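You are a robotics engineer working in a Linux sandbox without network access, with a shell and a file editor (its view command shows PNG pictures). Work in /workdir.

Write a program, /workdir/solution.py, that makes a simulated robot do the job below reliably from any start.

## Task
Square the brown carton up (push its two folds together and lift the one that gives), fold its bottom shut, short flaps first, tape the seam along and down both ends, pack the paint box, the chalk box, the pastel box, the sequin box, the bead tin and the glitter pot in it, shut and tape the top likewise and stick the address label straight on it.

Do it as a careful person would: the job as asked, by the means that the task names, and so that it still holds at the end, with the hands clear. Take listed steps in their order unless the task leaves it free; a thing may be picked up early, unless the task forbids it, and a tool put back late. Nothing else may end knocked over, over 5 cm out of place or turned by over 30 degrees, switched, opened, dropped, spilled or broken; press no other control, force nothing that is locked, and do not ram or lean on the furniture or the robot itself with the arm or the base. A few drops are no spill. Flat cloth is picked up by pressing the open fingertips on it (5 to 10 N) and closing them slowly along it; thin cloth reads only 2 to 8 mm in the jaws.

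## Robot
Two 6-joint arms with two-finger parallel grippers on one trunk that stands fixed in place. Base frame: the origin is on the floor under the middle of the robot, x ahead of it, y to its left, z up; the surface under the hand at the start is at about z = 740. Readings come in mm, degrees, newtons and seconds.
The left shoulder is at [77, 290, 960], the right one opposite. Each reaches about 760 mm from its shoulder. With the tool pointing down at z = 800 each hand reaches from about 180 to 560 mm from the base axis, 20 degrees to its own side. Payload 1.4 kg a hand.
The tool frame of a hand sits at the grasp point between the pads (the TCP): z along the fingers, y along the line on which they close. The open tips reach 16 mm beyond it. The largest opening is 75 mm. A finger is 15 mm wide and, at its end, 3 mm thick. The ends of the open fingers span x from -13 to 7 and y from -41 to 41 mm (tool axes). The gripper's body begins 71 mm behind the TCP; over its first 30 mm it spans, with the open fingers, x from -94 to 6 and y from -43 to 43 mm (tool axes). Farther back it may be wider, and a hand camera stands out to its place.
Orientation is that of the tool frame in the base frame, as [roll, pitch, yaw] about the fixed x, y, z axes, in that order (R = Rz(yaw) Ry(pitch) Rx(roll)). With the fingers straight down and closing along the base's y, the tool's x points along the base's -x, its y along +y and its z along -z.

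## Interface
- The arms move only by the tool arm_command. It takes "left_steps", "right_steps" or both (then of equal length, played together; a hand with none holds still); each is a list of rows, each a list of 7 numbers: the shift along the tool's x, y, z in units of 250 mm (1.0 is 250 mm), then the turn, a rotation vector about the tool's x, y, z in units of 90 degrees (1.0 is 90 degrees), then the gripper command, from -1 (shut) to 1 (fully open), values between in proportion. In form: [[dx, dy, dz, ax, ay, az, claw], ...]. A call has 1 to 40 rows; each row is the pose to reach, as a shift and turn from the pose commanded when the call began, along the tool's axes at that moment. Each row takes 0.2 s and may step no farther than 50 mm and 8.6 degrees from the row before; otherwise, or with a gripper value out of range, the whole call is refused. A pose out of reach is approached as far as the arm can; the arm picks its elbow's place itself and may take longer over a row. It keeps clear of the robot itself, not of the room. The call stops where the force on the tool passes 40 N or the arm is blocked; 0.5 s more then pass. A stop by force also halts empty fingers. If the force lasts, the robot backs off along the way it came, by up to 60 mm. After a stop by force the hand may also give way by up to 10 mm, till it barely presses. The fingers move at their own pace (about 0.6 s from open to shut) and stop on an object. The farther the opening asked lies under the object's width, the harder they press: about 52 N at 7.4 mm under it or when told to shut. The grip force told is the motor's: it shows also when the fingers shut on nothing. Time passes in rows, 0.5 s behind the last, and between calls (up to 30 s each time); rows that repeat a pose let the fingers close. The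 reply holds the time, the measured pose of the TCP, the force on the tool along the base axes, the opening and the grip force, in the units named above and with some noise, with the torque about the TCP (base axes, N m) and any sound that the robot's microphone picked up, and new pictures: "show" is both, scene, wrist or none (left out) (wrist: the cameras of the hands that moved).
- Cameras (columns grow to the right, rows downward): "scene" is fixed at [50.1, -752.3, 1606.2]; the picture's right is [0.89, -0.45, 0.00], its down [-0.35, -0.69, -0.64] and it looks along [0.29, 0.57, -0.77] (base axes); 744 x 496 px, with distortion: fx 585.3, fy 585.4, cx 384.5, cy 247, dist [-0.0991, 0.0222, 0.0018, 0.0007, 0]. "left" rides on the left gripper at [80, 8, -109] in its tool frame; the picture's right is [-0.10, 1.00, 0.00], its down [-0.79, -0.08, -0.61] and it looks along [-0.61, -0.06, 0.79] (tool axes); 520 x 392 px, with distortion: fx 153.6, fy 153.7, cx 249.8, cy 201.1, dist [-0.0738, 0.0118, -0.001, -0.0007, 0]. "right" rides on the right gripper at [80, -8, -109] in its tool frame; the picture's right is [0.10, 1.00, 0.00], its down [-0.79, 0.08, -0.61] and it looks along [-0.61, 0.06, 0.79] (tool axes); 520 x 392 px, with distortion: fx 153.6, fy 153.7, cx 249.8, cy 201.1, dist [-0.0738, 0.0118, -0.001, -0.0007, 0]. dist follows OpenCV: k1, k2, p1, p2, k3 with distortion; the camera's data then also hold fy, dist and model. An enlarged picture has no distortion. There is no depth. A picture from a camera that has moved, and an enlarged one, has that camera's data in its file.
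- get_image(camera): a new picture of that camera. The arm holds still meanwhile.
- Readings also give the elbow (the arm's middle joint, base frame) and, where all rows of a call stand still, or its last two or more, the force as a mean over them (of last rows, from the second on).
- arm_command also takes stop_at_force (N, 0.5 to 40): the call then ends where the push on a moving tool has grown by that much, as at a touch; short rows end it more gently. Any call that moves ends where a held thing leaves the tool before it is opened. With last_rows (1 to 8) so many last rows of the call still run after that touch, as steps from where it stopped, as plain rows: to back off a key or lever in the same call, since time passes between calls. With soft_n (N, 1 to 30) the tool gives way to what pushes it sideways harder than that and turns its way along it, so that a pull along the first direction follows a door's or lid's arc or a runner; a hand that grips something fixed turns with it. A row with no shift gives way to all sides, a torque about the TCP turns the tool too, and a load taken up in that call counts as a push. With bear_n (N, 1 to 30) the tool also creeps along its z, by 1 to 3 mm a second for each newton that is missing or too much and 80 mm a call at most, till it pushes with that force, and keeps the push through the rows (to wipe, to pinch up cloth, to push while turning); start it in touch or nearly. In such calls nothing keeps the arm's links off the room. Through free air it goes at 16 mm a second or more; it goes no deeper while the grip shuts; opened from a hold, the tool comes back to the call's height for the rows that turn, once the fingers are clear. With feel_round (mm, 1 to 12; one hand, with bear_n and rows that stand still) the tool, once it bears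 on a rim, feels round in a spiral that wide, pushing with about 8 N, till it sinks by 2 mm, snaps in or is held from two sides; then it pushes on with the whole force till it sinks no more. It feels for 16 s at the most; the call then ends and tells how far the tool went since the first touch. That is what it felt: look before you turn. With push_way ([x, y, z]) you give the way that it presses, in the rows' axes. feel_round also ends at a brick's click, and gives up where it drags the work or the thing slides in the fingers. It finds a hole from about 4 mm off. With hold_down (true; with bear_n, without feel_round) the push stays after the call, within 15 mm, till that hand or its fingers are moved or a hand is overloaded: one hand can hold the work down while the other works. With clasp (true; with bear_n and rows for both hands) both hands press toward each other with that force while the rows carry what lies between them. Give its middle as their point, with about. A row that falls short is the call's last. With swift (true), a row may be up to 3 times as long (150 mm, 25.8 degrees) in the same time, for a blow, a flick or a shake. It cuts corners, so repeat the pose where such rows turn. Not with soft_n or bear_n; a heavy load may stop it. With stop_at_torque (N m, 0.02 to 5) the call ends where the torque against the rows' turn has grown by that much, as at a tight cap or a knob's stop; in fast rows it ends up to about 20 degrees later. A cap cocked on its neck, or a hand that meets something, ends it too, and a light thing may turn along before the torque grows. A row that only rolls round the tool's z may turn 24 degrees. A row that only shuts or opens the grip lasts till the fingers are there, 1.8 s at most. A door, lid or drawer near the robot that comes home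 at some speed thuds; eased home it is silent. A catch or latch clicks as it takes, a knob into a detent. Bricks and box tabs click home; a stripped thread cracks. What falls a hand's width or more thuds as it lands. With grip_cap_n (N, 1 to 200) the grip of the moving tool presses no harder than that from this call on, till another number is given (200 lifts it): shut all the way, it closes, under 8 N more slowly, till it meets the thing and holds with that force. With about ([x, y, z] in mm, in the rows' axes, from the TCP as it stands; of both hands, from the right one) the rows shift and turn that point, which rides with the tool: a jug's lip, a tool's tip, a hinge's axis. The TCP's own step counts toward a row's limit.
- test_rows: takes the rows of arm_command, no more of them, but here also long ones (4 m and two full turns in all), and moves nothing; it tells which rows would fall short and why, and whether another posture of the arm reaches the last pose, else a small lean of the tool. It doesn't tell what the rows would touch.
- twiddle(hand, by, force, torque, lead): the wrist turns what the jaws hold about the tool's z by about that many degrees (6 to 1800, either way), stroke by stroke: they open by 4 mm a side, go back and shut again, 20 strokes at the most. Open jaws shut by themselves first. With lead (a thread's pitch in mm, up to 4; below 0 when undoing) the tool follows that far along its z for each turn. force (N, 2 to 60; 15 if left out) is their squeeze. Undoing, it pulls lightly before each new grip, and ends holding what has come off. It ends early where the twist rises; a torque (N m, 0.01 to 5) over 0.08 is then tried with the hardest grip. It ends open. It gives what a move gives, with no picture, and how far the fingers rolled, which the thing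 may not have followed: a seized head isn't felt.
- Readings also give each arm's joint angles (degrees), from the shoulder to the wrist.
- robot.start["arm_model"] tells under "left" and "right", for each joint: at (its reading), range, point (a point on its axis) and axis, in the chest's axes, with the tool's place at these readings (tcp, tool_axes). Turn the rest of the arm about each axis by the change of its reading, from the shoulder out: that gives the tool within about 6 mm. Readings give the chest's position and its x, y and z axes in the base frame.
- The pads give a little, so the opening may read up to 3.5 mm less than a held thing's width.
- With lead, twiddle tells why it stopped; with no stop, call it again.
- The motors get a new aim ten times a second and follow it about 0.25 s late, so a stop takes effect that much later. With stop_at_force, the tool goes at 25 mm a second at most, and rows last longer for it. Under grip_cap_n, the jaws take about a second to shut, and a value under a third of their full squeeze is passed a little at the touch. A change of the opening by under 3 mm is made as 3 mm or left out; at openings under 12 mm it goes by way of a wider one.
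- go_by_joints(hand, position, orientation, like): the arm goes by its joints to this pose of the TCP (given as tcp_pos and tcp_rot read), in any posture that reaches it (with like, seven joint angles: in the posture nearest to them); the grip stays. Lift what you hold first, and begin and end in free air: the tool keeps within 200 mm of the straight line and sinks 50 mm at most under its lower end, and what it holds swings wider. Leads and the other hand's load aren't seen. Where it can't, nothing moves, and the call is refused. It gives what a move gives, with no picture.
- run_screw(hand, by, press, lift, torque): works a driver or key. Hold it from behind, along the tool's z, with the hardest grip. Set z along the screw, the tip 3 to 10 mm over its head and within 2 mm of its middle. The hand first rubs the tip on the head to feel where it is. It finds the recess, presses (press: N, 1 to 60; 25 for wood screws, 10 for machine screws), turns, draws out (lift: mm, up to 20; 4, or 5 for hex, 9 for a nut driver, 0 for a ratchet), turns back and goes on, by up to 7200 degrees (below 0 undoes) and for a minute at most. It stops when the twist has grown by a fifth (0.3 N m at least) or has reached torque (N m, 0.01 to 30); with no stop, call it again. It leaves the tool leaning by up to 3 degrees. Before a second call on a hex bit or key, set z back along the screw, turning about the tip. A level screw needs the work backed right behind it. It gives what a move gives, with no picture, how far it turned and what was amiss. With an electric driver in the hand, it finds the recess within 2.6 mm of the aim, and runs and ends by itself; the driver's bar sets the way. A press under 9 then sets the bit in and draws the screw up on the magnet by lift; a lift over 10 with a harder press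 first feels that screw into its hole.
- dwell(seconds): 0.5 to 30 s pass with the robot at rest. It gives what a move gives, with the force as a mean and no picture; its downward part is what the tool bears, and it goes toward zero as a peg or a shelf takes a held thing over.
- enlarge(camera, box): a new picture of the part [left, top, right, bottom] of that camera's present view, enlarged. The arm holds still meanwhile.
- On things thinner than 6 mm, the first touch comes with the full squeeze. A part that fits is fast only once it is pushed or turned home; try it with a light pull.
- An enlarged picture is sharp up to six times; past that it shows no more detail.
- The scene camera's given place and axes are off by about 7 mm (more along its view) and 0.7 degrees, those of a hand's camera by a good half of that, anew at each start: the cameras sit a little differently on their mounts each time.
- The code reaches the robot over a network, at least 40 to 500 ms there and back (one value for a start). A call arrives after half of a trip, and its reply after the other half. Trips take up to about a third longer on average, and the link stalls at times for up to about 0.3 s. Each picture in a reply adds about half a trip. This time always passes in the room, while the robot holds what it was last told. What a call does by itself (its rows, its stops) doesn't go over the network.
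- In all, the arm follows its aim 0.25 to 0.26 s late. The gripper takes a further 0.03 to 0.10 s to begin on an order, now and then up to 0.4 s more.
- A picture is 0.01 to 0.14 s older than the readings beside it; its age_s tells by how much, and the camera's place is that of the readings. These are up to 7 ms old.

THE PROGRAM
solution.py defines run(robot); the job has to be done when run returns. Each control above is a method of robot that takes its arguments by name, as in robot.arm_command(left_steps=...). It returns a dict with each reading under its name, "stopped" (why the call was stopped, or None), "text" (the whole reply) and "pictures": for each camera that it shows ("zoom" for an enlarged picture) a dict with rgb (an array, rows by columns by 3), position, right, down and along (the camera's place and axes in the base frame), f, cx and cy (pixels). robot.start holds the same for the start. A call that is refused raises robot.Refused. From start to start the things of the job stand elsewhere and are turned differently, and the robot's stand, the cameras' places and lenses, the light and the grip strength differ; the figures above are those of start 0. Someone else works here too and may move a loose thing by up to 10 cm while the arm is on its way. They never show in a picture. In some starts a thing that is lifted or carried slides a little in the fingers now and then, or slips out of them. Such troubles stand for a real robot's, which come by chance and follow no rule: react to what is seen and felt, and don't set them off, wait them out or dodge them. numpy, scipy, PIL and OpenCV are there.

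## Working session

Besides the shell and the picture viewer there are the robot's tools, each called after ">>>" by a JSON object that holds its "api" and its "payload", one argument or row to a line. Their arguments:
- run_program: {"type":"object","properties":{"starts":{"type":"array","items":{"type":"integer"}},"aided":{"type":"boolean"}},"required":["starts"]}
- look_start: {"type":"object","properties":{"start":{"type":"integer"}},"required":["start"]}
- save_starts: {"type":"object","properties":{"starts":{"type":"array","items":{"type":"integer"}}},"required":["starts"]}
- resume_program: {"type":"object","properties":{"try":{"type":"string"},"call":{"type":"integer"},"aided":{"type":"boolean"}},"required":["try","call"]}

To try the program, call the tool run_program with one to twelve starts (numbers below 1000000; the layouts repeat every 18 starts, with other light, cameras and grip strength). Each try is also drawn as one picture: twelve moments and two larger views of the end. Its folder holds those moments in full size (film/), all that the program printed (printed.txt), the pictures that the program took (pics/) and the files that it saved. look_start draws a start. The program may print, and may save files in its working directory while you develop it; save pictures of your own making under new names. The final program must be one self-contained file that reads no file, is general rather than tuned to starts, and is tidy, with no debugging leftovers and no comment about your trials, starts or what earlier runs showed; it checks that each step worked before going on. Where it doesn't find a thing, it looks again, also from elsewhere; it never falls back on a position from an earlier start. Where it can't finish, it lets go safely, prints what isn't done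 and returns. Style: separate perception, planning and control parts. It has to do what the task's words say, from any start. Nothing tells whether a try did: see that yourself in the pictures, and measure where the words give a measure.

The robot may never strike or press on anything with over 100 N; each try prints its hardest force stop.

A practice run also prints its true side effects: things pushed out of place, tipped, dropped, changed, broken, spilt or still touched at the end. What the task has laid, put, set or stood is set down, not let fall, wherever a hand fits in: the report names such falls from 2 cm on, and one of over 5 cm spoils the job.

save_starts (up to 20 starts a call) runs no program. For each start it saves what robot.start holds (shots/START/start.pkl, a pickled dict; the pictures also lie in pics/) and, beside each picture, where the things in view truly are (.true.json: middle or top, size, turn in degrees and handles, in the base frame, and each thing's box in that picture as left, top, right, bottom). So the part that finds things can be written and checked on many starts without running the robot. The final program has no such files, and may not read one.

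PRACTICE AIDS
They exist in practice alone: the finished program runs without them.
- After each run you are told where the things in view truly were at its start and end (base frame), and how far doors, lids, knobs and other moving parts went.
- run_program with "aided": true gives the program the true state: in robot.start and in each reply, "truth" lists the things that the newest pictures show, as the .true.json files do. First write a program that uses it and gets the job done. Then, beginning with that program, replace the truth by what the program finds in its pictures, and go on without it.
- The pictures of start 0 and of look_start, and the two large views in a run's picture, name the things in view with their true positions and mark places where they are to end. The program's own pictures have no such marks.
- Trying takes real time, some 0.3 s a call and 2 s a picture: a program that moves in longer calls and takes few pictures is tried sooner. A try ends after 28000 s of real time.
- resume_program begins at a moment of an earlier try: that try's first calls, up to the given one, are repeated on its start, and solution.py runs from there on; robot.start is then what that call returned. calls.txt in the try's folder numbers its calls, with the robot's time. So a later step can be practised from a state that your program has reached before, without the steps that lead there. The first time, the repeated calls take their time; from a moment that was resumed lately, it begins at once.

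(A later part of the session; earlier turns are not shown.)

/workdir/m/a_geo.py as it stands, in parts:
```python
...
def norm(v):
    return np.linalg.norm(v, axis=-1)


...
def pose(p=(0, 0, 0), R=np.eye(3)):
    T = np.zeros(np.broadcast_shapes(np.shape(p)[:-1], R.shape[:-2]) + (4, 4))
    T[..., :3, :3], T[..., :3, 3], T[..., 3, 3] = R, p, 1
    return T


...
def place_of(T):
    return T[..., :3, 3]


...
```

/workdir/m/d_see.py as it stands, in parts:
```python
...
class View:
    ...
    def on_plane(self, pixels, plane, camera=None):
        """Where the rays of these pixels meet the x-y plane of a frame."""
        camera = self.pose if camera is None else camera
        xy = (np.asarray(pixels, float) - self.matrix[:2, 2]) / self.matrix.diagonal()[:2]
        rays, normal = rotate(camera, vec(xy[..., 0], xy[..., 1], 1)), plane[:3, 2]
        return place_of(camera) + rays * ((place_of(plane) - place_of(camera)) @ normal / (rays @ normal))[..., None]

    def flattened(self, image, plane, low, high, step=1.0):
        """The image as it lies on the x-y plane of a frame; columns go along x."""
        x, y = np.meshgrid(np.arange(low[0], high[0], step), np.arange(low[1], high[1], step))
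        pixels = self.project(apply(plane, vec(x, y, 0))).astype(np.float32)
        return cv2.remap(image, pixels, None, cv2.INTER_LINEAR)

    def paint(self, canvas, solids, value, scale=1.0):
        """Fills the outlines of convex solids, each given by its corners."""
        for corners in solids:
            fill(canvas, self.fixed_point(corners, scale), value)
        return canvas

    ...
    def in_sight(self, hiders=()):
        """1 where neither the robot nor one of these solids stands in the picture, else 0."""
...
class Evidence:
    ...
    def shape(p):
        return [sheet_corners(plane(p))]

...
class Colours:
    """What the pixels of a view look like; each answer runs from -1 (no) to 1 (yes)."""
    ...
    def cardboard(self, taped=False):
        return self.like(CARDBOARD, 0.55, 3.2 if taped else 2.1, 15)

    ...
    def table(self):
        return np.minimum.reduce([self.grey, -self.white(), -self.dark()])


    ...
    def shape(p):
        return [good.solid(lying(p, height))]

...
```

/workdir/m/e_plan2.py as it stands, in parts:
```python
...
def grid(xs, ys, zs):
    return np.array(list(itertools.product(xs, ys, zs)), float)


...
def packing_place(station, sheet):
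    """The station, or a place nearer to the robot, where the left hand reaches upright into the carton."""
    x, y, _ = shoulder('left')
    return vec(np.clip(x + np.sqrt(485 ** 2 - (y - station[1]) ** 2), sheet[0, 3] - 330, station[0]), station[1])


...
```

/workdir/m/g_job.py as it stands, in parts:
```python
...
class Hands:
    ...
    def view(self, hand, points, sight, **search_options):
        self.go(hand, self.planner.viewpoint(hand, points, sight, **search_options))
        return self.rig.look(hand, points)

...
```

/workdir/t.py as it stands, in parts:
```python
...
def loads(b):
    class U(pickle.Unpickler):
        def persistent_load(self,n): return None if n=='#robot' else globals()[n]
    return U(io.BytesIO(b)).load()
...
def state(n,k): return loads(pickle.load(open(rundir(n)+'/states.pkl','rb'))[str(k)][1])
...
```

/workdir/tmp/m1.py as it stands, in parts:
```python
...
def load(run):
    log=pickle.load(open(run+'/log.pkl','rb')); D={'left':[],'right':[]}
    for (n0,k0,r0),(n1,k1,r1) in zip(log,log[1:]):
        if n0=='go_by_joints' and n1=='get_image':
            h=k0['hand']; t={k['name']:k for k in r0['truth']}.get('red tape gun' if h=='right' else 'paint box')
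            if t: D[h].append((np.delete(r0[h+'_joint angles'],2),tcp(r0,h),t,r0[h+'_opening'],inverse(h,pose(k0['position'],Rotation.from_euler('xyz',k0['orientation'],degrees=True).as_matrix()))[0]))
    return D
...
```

View /workdir/tmp/a.png

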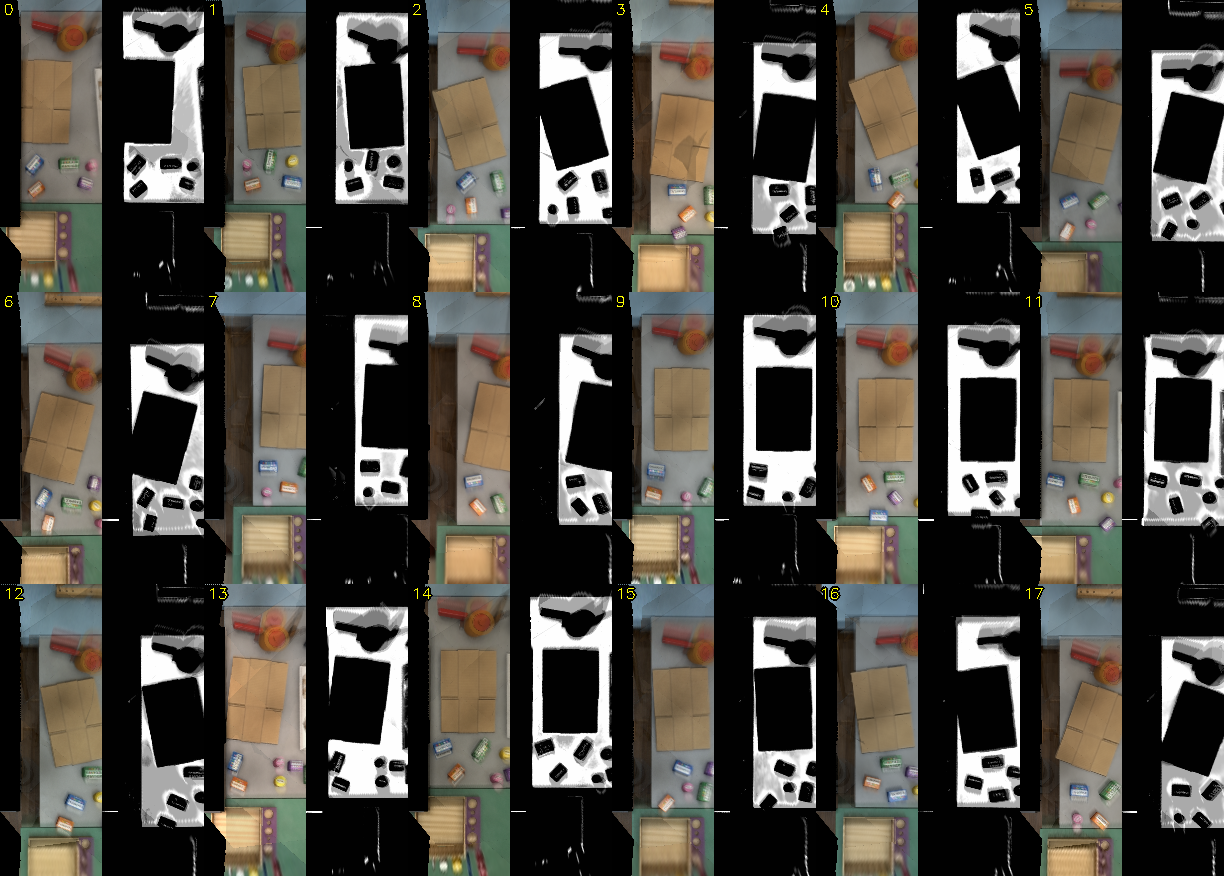

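```bash
cd /workdir && cat > tmp/edges.py <<'E'
from t import *
import re
best=pickle.load(open('tmp/surveys.pkl','rb'))
def find_table(views):
    low, step = vec(100, -800), 5
    layers = [[view.flattened(layer, pose(TABLE * EZ), low, (520, 800), step) for layer in (view.in_sight(), np.float32(Colours(view).table() > 0))] for view in views]
    seen, bare = np.sum([(seen, seen * bare) for seen, bare in layers], 0)
    xs, ys = (np.flatnonzero(cv2.erode(np.uint8((bare > 0.4 * seen + 0.1).mean(axis) > 0.12), np.ones((9, 1))) ) for axis in (0, 1))
    return low[0] + step * (xs[0] - 4), low[1] + step * (ys[0] - 4), low[1] + step * (ys[-1] + 4)
tab={}
for L,(d,a,b) in sorted(best.items()):
    vs=[loads(open(f,'rb').read()) for f in sorted(glob.glob(d+'/v*.pkl')) if a<int(f[-7:-4])<=b]
    t0=time.time(); e=find_table([v['view'] for v in vs]); tab[L]=e
    tr={}
    for v in vs: tr.update(v['truth'])
    print(L,len(vs),e,'%.1fs'%(time.time()-t0),' '.join('%s(%d,%d,%d)'%(g.name[:3],tr[g.name]['centre'][0],tr[g.name]['centre'][1]-e[2],tr[g.name]['centre'][2]-740-g.size[2]/2) for g in GOODS))
pickle.dump(tab,open('tmp/tab.pkl','wb'))
E
./py tmp/edges.py 2>&1 || (cd /workdir && ./py - < tmp/edges.py)
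```

```text
0 8 (np.float64(155.0), np.float64(-645.0), np.float64(310.0)) 0.4s pai(388,-189,0) cha(224,-178,0) pas(233,-58,0) seq(472,-90,0) bea(609,-196,0) gli(499,-175,0)
1 8 (np.float64(200.0), np.float64(-635.0), np.float64(315.0)) 0.5s pai(375,-212,0) cha(485,-107,0) pas(291,-92,0) seq(646,-176,0) bea(484,-208,0) gli(263,-183,0)
2 8 (np.float64(195.0), np.float64(-535.0), np.float64(415.0)) 0.5s pai(491,-212,0) cha(339,-213,0) pas(363,-91,0) seq(547,-57,0) bea(655,-79,0) gli(263,-71,0)
3 9 (np.float64(245.0), np.float64(-485.0), np.float64(465.0)) 0.6s pai(536,-192,0) cha(374,-218,0) pas(426,-102,0) seq(384,-11,0) bea(543,-89,0) gli(692,-72,0)
4 8 (np.float64(245.0), np.float64(-635.0), np.float64(310.0)) 0.4s pai(465,-123,0) cha(345,-123,0) pas(447,-11,0) seq(589,-197,0) bea(569,-94,0) gli(677,-120,0)
5 8 (np.float64(200.0), np.float64(-450.0), np.float64(500.0)) 0.4s pai(436,-189,0) cha(295,-186,0) pas(286,-40,0) seq(571,-154,0) bea(640,-52,0) gli(396,-76,0)
6 8 (np.float64(195.0), np.float64(-440.0), np.float64(515.0)) 0.4s pai(396,-161,0) cha(263,-189,0) pas(283,-66,0) seq(511,-260,0) bea(515,-147,0) gli(539,-61,0)
7 9 (np.float64(295.0), np.float64(-585.0), np.float64(365.0)) 0.4s pai(556,-191,0) cha(367,-195,0) pas(470,-89,0) seq(727,-125,0) bea(591,-78,0) gli(358,-64,0)
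8 8 (np.float64(295.0), np.float64(-490.0), np.float64(460.0)) 0.4s pai(500,-105,0) cha(375,-213,0) pas(397,-87,0) seq(677,-166,0) bea(630,-48,0) gli(584,-190,0)
9 8 (np.float64(195.0), np.float64(-585.0), np.float64(365.0)) 0.4s pai(517,-88,0) cha(270,-173,0) pas(258,-60,0) seq(610,-90,0) bea(583,-190,0) gli(414,-42,0)
10 8 (np.float64(200.0), np.float64(-535.0), np.float64(415.0)) 0.4s pai(433,-195,0) cha(358,-6,0) pas(310,-161,0) seq(439,-92,0) bea(565,-68,0) gli(623,-183,0)
11 8 (np.float64(160.0), np.float64(-490.0), np.float64(465.0)) 0.4s pai(390,-226,0) cha(229,-224,0) pas(320,-101,0) seq(483,-10,0) bea(483,-139,0) gli(541,-211,0)
12 8 (np.float64(245.0), np.float64(-445.0), np.float64(510.0)) 0.4s pai(503,-266,0) cha(419,-118,0) pas(368,-14,0) seq(587,-1,0) bea(538,-142,0) gli(630,-155,0)
13 8 (np.float64(160.0), np.float64(-585.0), np.float64(365.0)) 0.4s pai(571,-115,0) cha(205,-175,0) pas(222,-67,0) seq(498,-157,0) bea(422,-79,0) gli(413,-174,0)
14 8 (np.float64(155.0), np.float64(-635.0), np.float64(315.0)) 0.4s pai(408,-189,0) cha(222,-198,0) pas(289,-72,0) seq(556,-66,0) bea(531,-167,0) gli(480,-44,0)
15 8 (np.float64(245.0), np.float64(-535.0), np.float64(415.0)) 0.3s pai(506,-78,0) cha(400,-196,0) pas(320,-23,0) seq(541,-193,0) bea(726,-145,0) gli(419,-99,0)
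16 11 (np.float64(245.0), np.float64(-535.0), np.float64(415.0)) 0.6s pai(418,-224,0) cha(451,-58,0) pas(329,-121,0) seq(528,-175,0) bea(557,-86,0) gli(644,-101,0)
17 8 (np.float64(245.0), np.float64(-435.0), np.float64(515.0)) 0.3s pai(492,-189,0) cha(343,-186,0) pas(444,-39,0) seq(614,-95,0) bea(716,-101,0) gli(330,-54,0)
```

```bash
cd /workdir && cat > tmp/moves.py <<'E'
from t import *
import re
tab=pickle.load(open('tmp/tab.pkl','rb'))
for d in sorted(glob.glob('runs/08[0-9]*')+glob.glob('runs/09*')):
    n=int(d.split('start')[-1]); L=n%18
    last={}; out=[]
    for f in sorted(glob.glob(d+'/v*.pkl'),key=lambda f:int(f.split('/v')[-1][:-4])):
        v=loads(open(f,'rb').read())
        for name,t in v['truth'].items():
            if name in [g.name for g in GOODS]+['red tape gun','address label']:
                c=vec(*t['centre'])
                if name in last and norm(c-last[name])>30 and abs(c[2]-last[name][2])<3 and (name not in [g.name for g in GOODS] or (c[1]>30 and last[name][1]>30)) and name!='red tape gun': out.append('%s@%s (%d,%d)->(%d,%d)'%(name[:5],f[-7:-4],last[name][0]-tab[L][0],last[name][1]-tab[L][2],c[0]-tab[L][0],c[1]-tab[L][2]))
                last[name]=c
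    if out: print(d[5:],L,out)
E
./py - < tmp/moves.py
```

```text
080_start0 0 ['paint@415 (233,-189)->(172,-128)']
080_start1 1 ['sequi@433 (446,-176)->(233,-50)', 'sequi@447 (233,-50)->(157,-80)']
080_start2 2 ['bead @430 (460,-79)->(237,-144)']
082_start11 11 ['chalk@371 (69,-224)->(48,-267)', 'chalk@389 (48,-267)->(176,-256)']
082_start9 9 ['chalk@380 (75,-173)->(98,-240)', 'sequi@434 (415,-90)->(238,-174)']
086_start32 14 ['chalk@384 (67,-198)->(42,-168)', 'chalk@435 (42,-168)->(17,-114)']
087_start37 1 ['sequi@477 (446,-176)->(245,-47)']
087_start39 3 ['glitt@491 (447,-72)->(192,-195)']
087_start40 4 ['sequi@461 (344,-197)->(266,-173)', 'glitt@536 (432,-120)->(187,-42)']
087_start44 8 ['sequi@457 (382,-166)->(140,-180)']
087_start48 12 ['sequi@448 (342,-1)->(164,-238)']
087_start51 15 ['bead @468 (481,-145)->(230,-227)']
087_start52 16 ['glitt@534 (415,-116)->(186,-138)']
087_start53 17 ['chalk@430 (98,-186)->(56,-214)', 'bead @508 (471,-101)->(194,-248)']
091_start54 0 ['chalk@415 (69,-178)->(46,-199)']
091_start56 2 ['bead @461 (460,-79)->(237,-143)']
091_start58 4 ['sequi@416 (344,-197)->(168,-44)', 'bead @448 (324,-94)->(313,-63)', 'glitt@484 (432,-120)->(188,-45)']
091_start60 6 ['sequi@435 (316,-260)->(366,-207)']
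091_start63 9 ['sequi@432 (415,-90)->(241,-175)', 'glitt@474 (219,-42)->(158,-45)']
091_start67 13 ['chalk@461 (45,-175)->(348,22)']
```

```bash
cd /workdir && cat > tmp/floor.py <<'E'
from t import *
import re
best=pickle.load(open('tmp/surveys.pkl','rb')); tab=pickle.load(open('tmp/tab.pkl','rb'))
for L,(d,a,b) in sorted(best.items()):
    vs=[loads(open(f,'rb').read())['view'] for f in sorted(glob.glob(d+'/v*.pkl')) if a<int(f[-7:-4])<=b]
    o=[];n=0;tot=0
    for v in vs:
        c=Colours(v); m=v.paint(np.zeros(c.light.shape,np.float32),[grid((60,tab[L][0]-10),(-400,300),(TABLE,))],1)*v.in_sight()>0
        xy=v.on_plane(np.stack(np.meshgrid(np.arange(m.shape[1]),np.arange(m.shape[0])),-1),pose(TABLE*EZ))
        m=(xy[...,0]<tab[L][0]-10)&(xy[...,0]>0)&(np.abs(xy[...,1])<400)&(v.in_sight()>0)
        tot+=m.sum(); m&=c.cardboard()>0; o.append(c.light[m]/c.table_light)
    o=np.concatenate(o)
    print(L,tab[L][0],'brown share %.2f'%(len(o)/max(tot,1)),len(o),(100*np.percentile(o,(10,50,90,97))).round() if len(o) else '')
E
./py - < tmp/floor.py; grep -v "fit" runs/091_start61/dev.txt | sed 's/ F \[.*o / o/' | sed -n "/turn the carton/,\$p" | grep -v "^  mv" | cut -c1-170 | head -12; grep -v "fit" runs/091_start70/dev.txt | sed 's/ F \[.*o / o/' | sed -n "/turn the carton/,\$p" | grep -v "^  mv" | cut -c1-170 | head -14
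```

```text
0 155.0 brown share 0.00 0 
1 200.0 brown share 0.48 12538 [ 25.  36.  58. 120.]
2 195.0 brown share 0.37 8498 [25. 31. 44. 49.]
3 245.0 brown share 0.50 42458 [23. 29. 45. 53.]
4 245.0 brown share 0.44 37127 [ 24.  32. 101. 114.]
5 200.0 brown share 0.36 12359 [24. 30. 50. 58.]
6 195.0 brown share 0.47 10169 [24. 33. 62. 68.]
7 295.0 brown share 0.50 65115 [24. 31. 44. 49.]
8 295.0 brown share 0.49 64132 [21. 26. 40. 52.]
9 195.0 brown share 0.40 9362 [24. 30. 38. 44.]
10 200.0 brown share 0.46 13720 [25. 32. 40. 47.]
11 160.0 brown share 0.00 0 
12 245.0 brown share 0.46 37353 [21. 26. 45. 56.]
13 160.0 brown share 0.00 0 
14 155.0 brown share 0.00 0 
15 245.0 brown share 0.36 29801 [22. 30. 43. 50.]
16 245.0 brown share 0.39 38419 [24. 31. 43. 92.]
17 245.0 brown share 0.49 39838 [21. 26. 41. 56.]
== 7 turn the carton over  call 336 t 787 real 961
  SEE 340 carton [ 427.9 -101.1   46.8] [90. 94. 89. 95.] sk 0 | T90 mid [ 430.5 -102.   876. ] yaw 46.5 bb:90 fb:90 lb:90 lw:88 rb:90
  SEE 352 carton [ 419.5 -101.7   70.5] [0. 0. 0. 0.] sk 0 | T90 mid [ 421.5 -101.   792. ] yaw -108.7 bt:1 fb:90 ft:-0 lb:90 lt:1 lw:88 rb:90 rt:-0
  SEE 364 carton [334.5 -94.4 -48.1] [  0.   0. -22.   0.] sk -0 | T90 mid [379.  -93.5 792. ] yaw -27.9 bt:1 fb:90 ft:1 lt:1 lw:88 rt:-0
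  TROUBLE 369 Trouble('the fingers missed the flap') 4 ['attempt:2131', 'turn_over:2277', 'turn_to:2299', 'pinch_flap:2311']
  SEE 377 carton [377.1 -93.  -27.8] [0. 0. 0. 0.] sk 0 | T90 mid [379.  -93.5 792. ] yaw -27.9 bb:90 bt:1 ft:1 lt:1 lw:88 rb:90 rt:-0
  TROUBLE 377 Trouble('the left arm has no room to clasp the carton') 5 ['attempt:2131', 'turn_over:2275', 'carry:2230', 'plan_clasp:1343', 'solve:1128']
  SEE 385 carton [328.2 -94.2 -55.3] [  0.   0. -40.   0.] sk 0 | T90 mid [379.  -93.5 792. ] yaw -27.9 bt:1 ft:1 lt:1 lw:88 rt:-0
  TROUBLE 385 Trouble('the left arm has no room to clasp the carton') 5 ['attempt:2131', 'turn_over:2275', 'carry:2230', 'plan_clasp:1343', 'solve:1128']
  SEE 393 carton [321.1 -91.9 -54. ] [  0.  18. -70. -19.] sk -0 | T90 mid [379.  -93.5 792. ] yaw -27.9 bt:1 ft:1 lt:1 lw:88 rb:90 rt:-0
  TROUBLE 393 Trouble('the left arm has no room to clasp the carton') 5 ['attempt:2131', 'turn_over:2275', 'carry:2230', 'plan_clasp:1343', 'solve:1128']
  SEE 401 carton [320.2 -91.  -54.6] [  0.  20. -81. -23.] sk 0 | T90 mid [379.  -93.5 792. ] yaw -27.9 bt:1 ft:1 lt:1 lw:88 rb:90 rt:-0
== 7 turn the carton over  call 371 t 891 real 1057
  SEE 375 carton [428.7 -41.4  45. ] [91. 95. 90. 96.] sk 0 | T90 mid [430. -40. 876.] yaw 45.0 bb:90 fb:90 ft:1 lb:90 lw:89 rb:90
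  SEE 387 carton [422.9 -38.7  76.1] [ 0.  0.  0. 14.] sk 0 | T90 mid [423. -38. 792.] yaw -104.3 bt:1 fb:90 ft:-0 lt:0 lw:89 rb:90 rt:0
  SEE 400 carton [426.4 -42.8 -28.2] [ 0. 14.  0.  0.] sk -0 | T90 mid [430.5 -42.  792. ] yaw -28.7 bb:90 bt:1 ft:-0 lt:0 lw:89 rt:0
  SEE 412 carton [426.3 -45.7 -27. ] [ 0. 15.  0.  0.] sk 0 | T90 bb:90 bt:1 ft:-0 lt:0 rb:90 rt:0
  SEE 424 carton [427.4 -47.2 -27. ] [ 0. 18.  0.  0.] sk 0 | T90 bb:90 bt:0 ft:-0 lt:0 rb:90 rt:0
  SEE 436 carton [425.3 -49.3 -27. ] [ 0. 18.  0.  0.] sk 0 | T90 mid [428.5 -49.5 792. ] yaw -27.1 bt:3 ft:-0 lt:0 lw:89 rt:0
  SEE 448 carton [421.1 -49.3 -27.8] [ 0. 19.  0.  0.] sk 0 | T90 mid [424.5 -48.  792. ] yaw -27.6 bt:4 ft:-0 lt:0 lw:89 rt:0
  TROUBLE 456 Trouble('the carton could not be set right') 3 ['attempt:2131', 'turn_over:2277', 'turn_to:2304']
  ! 463 arm_command stopped in row 16 (right hand): the arm was blocked; the commanded pose is now the measured one
  TROUBLE 463 Trouble('a move was stopped: stopped in row 16 (right hand): the arm was blocked; the commanded pose is now the measured one') 10 ['attempt:2131', 'turn_ove
  SEE 475 carton [422.6 -47.2 -28.5] [ 0. 19.  0.  0.] sk -0 | T90 mid [425.5 -47.5 792. ] yaw -28.1 bt:5 ft:-0 lt:0 lw:89 rb:90 rt:0
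  TROUBLE 475 Trouble('the left arm has no room to clasp the carton') 5 ['attempt:2131', 'turn_over:2275', 'carry:2230', 'plan_clasp:1343', 'solve:1128']
  SEE 483 carton [422.5 -47.3 -28.2] [ 0. 20.  0.  0.] sk -0 | T90 mid [425.5 -47.5 792. ] yaw -28.1 bt:5 ft:-0 lt:0 lw:89 rb:90 rt:0
```

```bash
cd /workdir && grep -v "fit" runs/091_start70/dev.txt | sed -n "/SEE 400/,/SEE 424/p" | cut -c1-150; ./py - <<'E'
from t import *
j=state((91,70),7)[0]; print(j.station, packing_place(j.station,j.sheet), place_of(j.sheet))
E
ls runs/091_start70/film runs/091_start70/snap*
```

```text
  SEE 400 carton [426.4 -42.8 -28.2] [ 0. 14.  0.  0.] sk -0 | T90 mid [430.5 -42.  792. ] yaw -28.7 bb:90 bt:1 ft:-0 lt:0 lw:89 rt:0
  mv 401 r [365. -10. 964.] err [ 0. -1.  1.] 1d F [ 1. -1.  0.] w [0. 0. 0.] o 43.5
  mv 402 r [364. -10. 903.] err [-1. -1. -0.] 0d F [ 1. -0.  0.] w [0. 0. 0.] o 43.5
  mv 403 r [366.  -9. 905.] err [1. 0. 2.] 1d F [1. 1. 2.] w [0. 0. 0.] o 2.6
  mv 404 r [353. -10. 905.] err [10. -2.  2.] 2d F [4. 2. 2.] w [0. 0. 0.] o 2.6
  mv 405 r [353. -10. 905.] err [10. -2.  2.] 2d F [2. 0. 1.] w [0. 0. 0.] o 2.6
  mv 406 r [348. -11. 901.] err [ 4. -3. -2.] 1d F [2. 1. 1.] w [0. 0. 0.] o 44.1
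  mv 407 r [346. -11. 959.] err [ 3. -3. -4.] 1d F [-1. -0. -2.] w [0. 0. 0.] o 44.1
  mv 408 r [346. -11. 960.] err [ 3. -3. -3.] 1d F [-2. -2. -2.] w [0. 0. 0.] o 0.0
  mv 409 l [ 297.   65. 1081.] err [ 1.  1. -0.] 0d F [ 1. -0. -1.] w [0. 0. 0.] o 0.0
  mv 411 r [ 329. -148. 1071.] err [ 0.  3. -2.] 0d F [-2. -1. -4.] w [0. 0. 0.] o 0.0
  SEE 412 carton [426.3 -45.7 -27. ] [ 0. 15.  0.  0.] sk 0 | T90 bb:90 bt:1 ft:-0 lt:0 rb:90 rt:0
  mv 413 r [366. -17. 963.] err [ 1. -4.  0.] 1d F [-1. -1. -0.] w [0. 0. 0.] o 44.4
  mv 414 r [367. -15. 906.] err [ 2. -2.  3.] 0d F [-0.  0.  1.] w [0. 0. 0.] o 44.4
  mv 415 r [369. -15. 905.] err [ 3. -2.  3.] 1d F [1. 1. 2.] w [0. 0. 0.] o 2.6
  mv 416 r [355. -11. 906.] err [10. -4.  3.] 3d F [2. 0. 1.] w [0. 0. 0.] o 2.6
  mv 417 r [355. -11. 906.] err [10. -4.  3.] 3d F [2. 1. 2.] w [0. 0. 0.] o 2.6
  mv 418 r [348. -10. 903.] err [ 3. -3. -0.] 1d F [-1. -1.  0.] w [0. 0. 0.] o 44.4
  mv 419 r [346.  -9. 959.] err [ 1. -2. -3.] 0d F [-3. -1. -3.] w [0. 0. 0.] o 44.4
  mv 420 r [346.  -8. 961.] err [ 1. -1. -2.] 0d F [-1. -1. -1.] w [0. 0. 0.] o 0.0
  mv 421 l [ 301.   65. 1091.] err [-1.  1. -0.] 1d F [-1.  1. -0.] w [0. 0. 0.] o 0.0
  mv 423 r [ 315. -130. 1072.] err [ 2.  1. -1.] 1d F [0. 0. 0.] w [0. 0. 0.] o 0.0
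  SEE 424 carton [427.4 -47.2 -27. ] [ 0. 18.  0.  0.] sk 0 | T90 bb:90 bt:0 ft:-0 lt:0 rb:90 rt:0
[425. -40.] [405.9 -40. ] [622.7  48.5 741.1]
runs/091_start70/snap0370.png

runs/091_start70/film:
00_0s.png
01_36s.png
02_77s.png
03_130s.png
04_205s.png
05_287s.png
06_399s.png
07_568s.png
08_788s.png
09_929s.png
10_1087s.png
11_1219s.png
```

```bash
cd /workdir && grep -v "fit" runs/091_start65/dev.txt | sed -n "/== 5 /,\$p" | cut -c1-170 | head -64
```

```text
== 5 fold the long bottom flaps  call 166 t 388 real 423
  mv 167 l [ 374.  140. 1007.] err [-1. -1.  3.] 0d F [0. 0. 0.] w [0. 0. 0.] o 0.0
  mv 169 l [ 301.   85. 1101.] err [ 1.  0. -2.] 0d F [ 0.  1. -1.] w [0. 0. 0.] o 0.0
  mv 171 r [ 293. -153. 1100.] err [1. 0. 1.] 0d F [1. 0. 1.] w [0. 0. 0.] o 0.0
  SEE 172 carton [390.4 -43.9  -4.9] [90.  0. 90.  0.] sk -0 | T90 mid [393.5 -40.5 876. ] yaw -4.9 bb:-1 fb:-1 lb:88 lt:1 lw:88 rb:89
  mv 173 l [ 303.   79. 1102.] err [-1.  1. -0.] 0d F [-2. -0. -2.] w [0. 0. 0.] o 0.0
  mv 175 r [ 286. -145. 1101.] err [-0.  0. -0.] 0d F [-0. -2. -3.] w [0. 0. 0.] o 0.0
  SEE 176 carton [390.3 -42.3  -5.1] [88.  0. 90.  0.] sk 0 | T90 mid [393.5 -40.5 876. ] yaw -4.9 bb:-1 fb:-1 lb:88 lw:88 rb:89
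  mv 177 r [ 291. -388. 1059.] err [ 1.  2. -1.] 1d F [2. 0. 4.] w [0. 0. 0.] o 0.0
  mv 178 l [ 308.  -16. 1050.] err [ 1.  1. -0.] 0d F [-2.  3. -2.] w [0. 0. 0.] o 44.3
  mv 179 l [308. -16. 987.] err [ 1.  2. -2.] 1d F [ 1. -1.  2.] w [0. 0. 0.] o 44.3
  mv 180 l [308. -16. 987.] err [ 1.  2. -2.] 1d F [ 1. -0.  0.] w [0. 0. 0.] o 2.5
  mv 181 l [326. -90. 989.] err [-1.  0. -1.] 0d F [-2.  4. -3.] w [0. 0. 0.] o 2.5
  mv 182 l [326. -90. 989.] err [-1.  0. -1.] 0d F [-1.  2. -1.] w [0. 0. 0.] o 2.5
  mv 183 l [327. -91. 991.] err [ 1. -1.  1.] 0d F [-1.  2. -2.] w [0. 0. 0.] o 44.3
  mv 184 l [ 327.  -91. 1050.] err [ 1. -1.  1.] 0d F [-3.  4. -4.] w [0. 0. 0.] o 44.3
  mv 185 l [ 326.  -91. 1050.] err [ 0. -1.  0.] 0d F [-0.  0. -0.] w [0. 0. 0.] o 0.0
  mv 186 l [ 278.   85. 1108.] err [ 0. -1.  1.] 0d F [-0. -1.  1.] w [0. 0. 0.] o 0.0
  mv 188 r [ 283. -136. 1094.] err [-1. -0. -2.] 1d F [-0. -0. -2.] w [0. 0. 0.] o 0.0
  SEE 189 carton [395.6 -39.2  46.2] [89.  0. 90.  0.] sk -0 | T90 mid [397.5 -41.  876. ] yaw 46.5 bb:-1 fb:-0 lb:88 lw:88 rb:88
  mv 190 l [ 482.   51. 1057.] err [1. 0. 1.] 0d F [6. 1. 2.] w [0. 0. 0.] o 0.0
  mv 191 r [ 308. -128. 1056.] err [-2.  1.  0.] 0d F [3. 0. 3.] w [0. 0. 0.] o 0.0
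  mv 192 l [469.  36. 997.] err [ 1. -0. -3.] 1d F [ 0.  1. -0.] w [0. 0. 0.] o 0.0
  mv 192 r [ 321. -115. 1002.] err [-2. -0.  2.] 0d F [ 0. -2.  2.] w [0. 0. 0.] o 0.0
  mv 193 l [459.  26. 993.] err [ 2.  1. -3.] 0d F [2. 1. 1.] w [0. 0. 0.] o 0.0
  mv 193 r [ 331. -105.  992.] err [-3. -2. -4.] 1d F [-1. -0.  0.] w [0. 0. 0.] o 0.0
  mv 194 l [459.  25. 994.] err [ 2.  0. -2.] 0d F [ 2.  1. -0.] w [-0.  0.  0.] o 0.0
  mv 194 r [ 331. -104.  992.] err [-3. -1. -4.] 1d F [-2. -0. -1.] w [ 1.  1. -0.] o 0.0
  mv 195 l [446.  15. 997.] err [-1.  1.  3.] 1d F [ 1.  3. -1.] w [-3. -2. -0.] o 0.0
  mv 195 r [345. -93. 996.] err [ 1. -0.  2.] 1d F [-3. -4.  1.] w [ 3.  3. -1.] o 0.0
  mv 196 l [441.   8. 993.] err [4. 4. 4.] 1d F [2. 4. 2.] w [-3. -3. -2.] o 0.0
  mv 196 r [351. -84. 987.] err [-3. -2. -3.] 1d F [-4. -6.  2.] w [ 3.  4. -2.] o 0.0
  mv 197 l [440.   6. 991.] err [3. 2. 1.] 0d F [3. 4. 2.] w [-3. -4. -2.] o 0.0
  mv 197 r [351. -84. 986.] err [-3. -1. -3.] 1d F [-4. -4.  1.] w [ 4.  4. -2.] o 0.0
  mv 198 l [440.   3. 976.] err [12.  7. -5.] 3d F [4. 5. 2.] w [-3. -4. -4.] o 0.0
  mv 198 r [359. -75. 977.] err [-3. -1. -4.] 1d F [-5. -4.  2.] w [ 4.  4. -4.] o 0.0
  mv 199 l [437.   0. 977.] err [ 9.  5. -5.] 2d F [8. 7. 3.] w [-4. -5. -3.] o 0.0
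  mv 199 r [359. -76. 976.] err [-3. -2. -5.] 1d F [-5. -4.  2.] w [ 5.  5. -4.] o 0.0
  mv 200 l [434.  -2. 977.] err [ 6.  3. -5.] 2d F [7. 6. 2.] w [-5. -5. -3.] o 0.0
  mv 200 r [359. -76. 975.] err [-3. -2. -6.] 1d F [-4. -4.  3.] w [ 5.  5. -3.] o 0.0
  mv 201 l [429.  -4. 977.] err [ 1.  1. -5.] 1d F [6. 5. 2.] w [-6. -5. -2.] o 0.0
  mv 201 r [359. -76. 973.] err [-3. -2. -8.] 2d F [-5. -5.  2.] w [ 5.  5. -3.] o 0.0
  mv 202 l [428.  -4. 977.] err [-0.  1. -5.] 1d F [5. 5. 1.] w [-6. -5. -2.] o 0.0
  mv 202 r [360. -76. 974.] err [-3. -2. -7.] 2d F [-4. -3.  1.] w [ 5.  5. -3.] o 0.0
  mv 203 l [418. -12. 973.] err [-4. -0.  2.] 1d F [5. 5. 3.] w [-6. -5. -3.] o 0.0
  mv 203 r [367. -69. 965.] err [-3. -2. -6.] 1d F [-7. -4.  1.] w [ 5.  5. -4.] o 0.0
  mv 204 l [418. -13. 973.] err [-4. -0.  2.] 1d F [5. 5. 4.] w [-5. -5. -4.] o 0.0
  mv 204 r [372. -66. 970.] err [ 3.  0. -1.] 0d F [-2. -4.  3.] w [ 5.  5. -4.] o 0.0
  mv 205 l [389. -20. 941.] err [-28.  -2. -18.] 7d F [-1.  1.  0.] w [-4. -5. -6.] o 0.0
  mv 205 r [375. -61. 954.] err [ 0. -0. -5.] 1d F [-1. -1.  1.] w [ 4.  5. -5.] o 0.0
  mv 206 l [399. -22. 943.] err [-18.  -5. -16.] 4d F [-5.  1. -2.] w [-2. -3. -3.] o 0.0
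  mv 206 r [376. -60. 955.] err [ 1.  1. -4.] 0d F [ 0. -1.  2.] w [ 4.  4. -4.] o 0.0
  mv 207 l [412. -22. 953.] err [-4. -5. -6.] 1d F [-0. -0. -0.] w [-0. -2. -1.] o 0.0
  mv 207 r [376. -60. 955.] err [ 1.  1. -4.] 0d F [ 0. -1.  1.] w [ 3.  3. -4.] o 0.0
  mv 208 l [415. -19. 957.] err [-1. -2. -2.] 0d F [-2.  0. -1.] w [ 0. -0.  0.] o 0.0
  mv 208 r [376. -60. 956.] err [ 2.  0. -3.] 0d F [-1. -0.  2.] w [ 3.  3. -3.] o 0.0
  mv 209 l [414. -22. 949.] err [ 1. -1.  3.] 1d F [-0.  1.  1.] w [ 0. -0.  0.] o 0.0
  mv 209 r [378. -55. 948.] err [0. 3. 2.] 1d F [-2. -1.  3.] w [ 2.  2. -3.] o 0.0
  mv 210 l [413. -21. 932.] err [ 1.  1. -0.] 0d F [-0.  0.  0.] w [ 0.  0. -1.] o 0.0
  mv 210 r [380. -55. 935.] err [1. 2. 3.] 1d F [ 0. -1.  4.] w [ 1.  1. -4.] o 0.0
  mv 212 l [ 480.   50. 1056.] err [-2. -0. -0.] 0d F [-2. -0. -2.] w [0. 0. 0.] o 0.0
  mv 212 r [ 309. -129. 1055.] err [-1.  0. -1.] 0d F [-1. -2. -5.] w [0. 0. 0.] o 0.0
  mv 213 l [230.  77. 983.] err [-0. -1.  2.] 0d F [-1. -0.  1.] w [0. 0. 0.] o 0.0
  mv 215 l [ 257.   74. 1092.] err [-1. -0.  0.] 0d F [-1.  0. -2.] w [0. 0. 0.] o 0.0
```

```bash
cd /workdir && grep -v "fit" runs/091_start65/dev.txt | sed -n "/== 5 /,\$p" | grep -v "^  mv\|   roll" | cut -c1-190 | sed -n 4,22p; cat m/f_control.py | sed -n 95,180p
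```

```text
  SEE 189 carton [395.6 -39.2  46.2] [89.  0. 90.  0.] sk -0 | T90 mid [397.5 -41.  876. ] yaw 46.5 bb:-1 fb:-0 lb:88 lw:88 rb:88
  SEE 218 carton [349.3 -88.6  50.8] [88. 37. 89. 22.] sk -0 | T90 mid [350. -90. 876.] yaw 50.7 bb:14 fb:31 lb:88 lt:1 lw:88 rb:88
  SEE 252 carton [ 335.  -103.5   52.6] [89. 77. 88. 60.] sk -0 | T90 mid [ 335.5 -104.   876. ] yaw 52.1 bb:53 fb:51 lb:89 lt:1 lw:88 rb:89
== 6 tape the bottom  call 252 t 584 real 689
  SEE 258 carton [ 335.6 -104.1   52.7] [90. 80. 88. 61.] sk -0 | T90 mid [ 335.5 -104.   876. ] yaw 52.1 bb:53 fb:51 lb:89 lt:1 lw:88 rb:89
  SEE 270 carton [ 334.  -103.2   50.1] [90. 92. 90. 93.] sk -0 | T90 mid [ 335. -103.  876.] yaw 52.0 bb:90 fb:90 lb:90 lw:88 rb:90
  SEE 272 gun [ 487.5 -387.6   26.9] err -
   grip [-192.    -2.     3.4  180. ] [-192.7    3.     4.9  180. ]
   grip [-192.7    3.     4.9  180. ] [-193.5    4.7    4.4  180. ]
   grip [-193.5    4.7    4.4  180. ] [-193.7    5.8    4.   180. ]
   grip [-193.7    5.8    4.   180. ] [-193.3    5.7    3.7  180. ]
  ! 311 arm_command right hand out of reach, approached as far as the arm can: row 1 (row 1: the arm would meet the robot's body; short by 5.0 mm and 0.0 degrees)
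  TROUBLE 311 Trouble('a move was stopped: out of reach') 5 ['attempt:2131', 'tape:2532', 'roll:2491', 'hmove:2782', 'move:1858']
  ! 317 arm_command heard: snap
  SEE 330 carton [ 334.5 -102.8   52.9] [90. 94. 89. 97.] sk 0 | T90 mid [ 335.5 -102.5  876. ] yaw 52.3 bb:90 fb:90 ft:1 lb:90 lt:1 lw:88 rb:90
  SEE 343 carton [ 332.3 -101.7   50.5] [90. 93. 90. 90.] sk 0 | T90 mid [ 336.5 -100.5  876. ] yaw 52.3 bb:90 fb:90 lb:90 lw:88 rb:90
  SEE 345 gun [ 488.  -392.5   25.6] err -
   grip [-192.    -2.     3.5  180. ] [-191.6    1.4    5.4  180. ]
   grip [-191.6    1.4    5.4  180. ] [-193.7    3.9    4.5  180. ]
            for hand, path in rows.items():
                arm = self.arms[hand]
                arm.goal, arm.sent, arm.wrench = path.poses[some[-1]], commands[hand].poses[some[-1]], path.wrenches[some[-1]]
            if stopped:
                for hand in rows if stopped == OUT_OF_REACH else HANDS:
                    self.arms[hand].halt()
                return stopped
        return None

    def send(self, commands, options):
        steps = {}
        for hand, poses in commands.items():
            local = inv(self.arms[hand].sent) @ poses
            claw = np.full(len(poses), np.clip(2 * self.arms[hand].asked_opening / FULL_OPENING - 1, -1, 1))
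            steps[f'{hand}_steps'] = np.column_stack([place_of(local) / 250, rotvec(local[:, :3, :3]) / 90, claw]).tolist()
        reply = self.robot.arm_command(**steps, **options)
        short = [hand for hand in commands if f'{hand} hand out of reach' in reply['text']]
        for hand in short:
            self.arms[hand].adrift = True
        return self.take_in(reply) or (OUT_OF_REACH if any(far_short(reply['text'], commands[hand]) for hand in short) else None)

    def anchor(self, hand):
        """In free air: makes the robot's commanded pose the one that is meant, where a stop may have parted them."""
        arm = self.arms[hand]
        distance, angle = gap(arm.read, arm.sent)
        if arm.adrift or distance > 9 or angle > 3.5:
            sent = self.commands(hand, Path.through(arm.goal))[0]
            angles = Rotation.from_matrix(sent[:3, :3]).as_euler('xyz', degrees=True)
            try:
                arm.adrift = bool(self.take_in(self.robot.go_by_joints(hand=hand, position=place_of(sent).tolist(), orientation=angles.tolist())))
            except self.robot.Refused:
                return
            arm.sent = arm.read if arm.adrift else sent
            self.wait(0.6)

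    def wait(self, seconds):
        self.take_in(self.robot.dwell(seconds=seconds))

    def grip(self, hand, opening, **options):
        """Sets the fingers and tells the opening that they come to."""
        arm = self.arms[hand]
        self.move({hand: Path(arm.goal[None], arm.wrench[None])}, hold=3, opening=opening, **options)
        return arm.opening

    def look(self, hand, points):
        """A picture from the hand's camera, enlarged to these points."""
        lens, arm = self.lenses[hand], self.arms[hand]
        box = lens.box_around(apply_each(inv(arm.tool), points))
        picture = self.robot.enlarge(camera=hand, box=box)['pictures']['zoom']
        second = self.arms[OTHER[hand]]
        own = arm.balls(loaded=False)[:-CAMERA_BALLS]
        screens = [(apply_each(arm.tool, own[:, :3]), own[:, 3]),
                   arm_balls(second.hand, inverse(second.hand, second.tool)[0], second.balls(loaded=False))]
        return View(picture, hand, lens, self.calibration, screens)


class Tracker:
    """Keeps a point of a tool on its way against unknown forces, with a force that it sums up from the point's errors.

    Where the point presses on a surface, an error that way tells where the surface is, and the way is shifted instead.
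    """

    def __init__(self, arm, point=FINGERTIP, gain=0.5, limit=7.0):
        self.arm, self.point, self.gain, self.limit = arm, point, gain, limit
        self.trim, self.shift, self.pressing, self.force = np.zeros((4, 3))

    def path(self, poses, force, pressing=(0, 0, 0)):
        """`pressing` is the direction in which the point presses on a surface, if it does. The trim turns with the force."""
        self.trim = self.trim + np.cross(np.cross(unit(self.force), unit(force)), self.trim)
        self.pressing, self.force = unit(pressing), force
        self.trim = self.across(self.trim)
        return Path.through(shifted(poses, self.shift), force + self.trim, self.point)

    def across(self, v):
        return v - self.pressing * (self.pressing @ v)

    def learn(self):
        """Takes the present error into account and tells how large it is."""
        error = apply(self.arm.goal, self.point) - apply(self.arm.tool, self.point)
        push = self.gain * point_stiffness(self.arm.hand, self.arm.q, self.point) @ self.across(error)
        self.trim = capped(self.across(self.trim + push), self.limit)
        self.shift = capped(self.shift - 0.8 * (error - self.across(error)), 18)
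        return norm(error)
```

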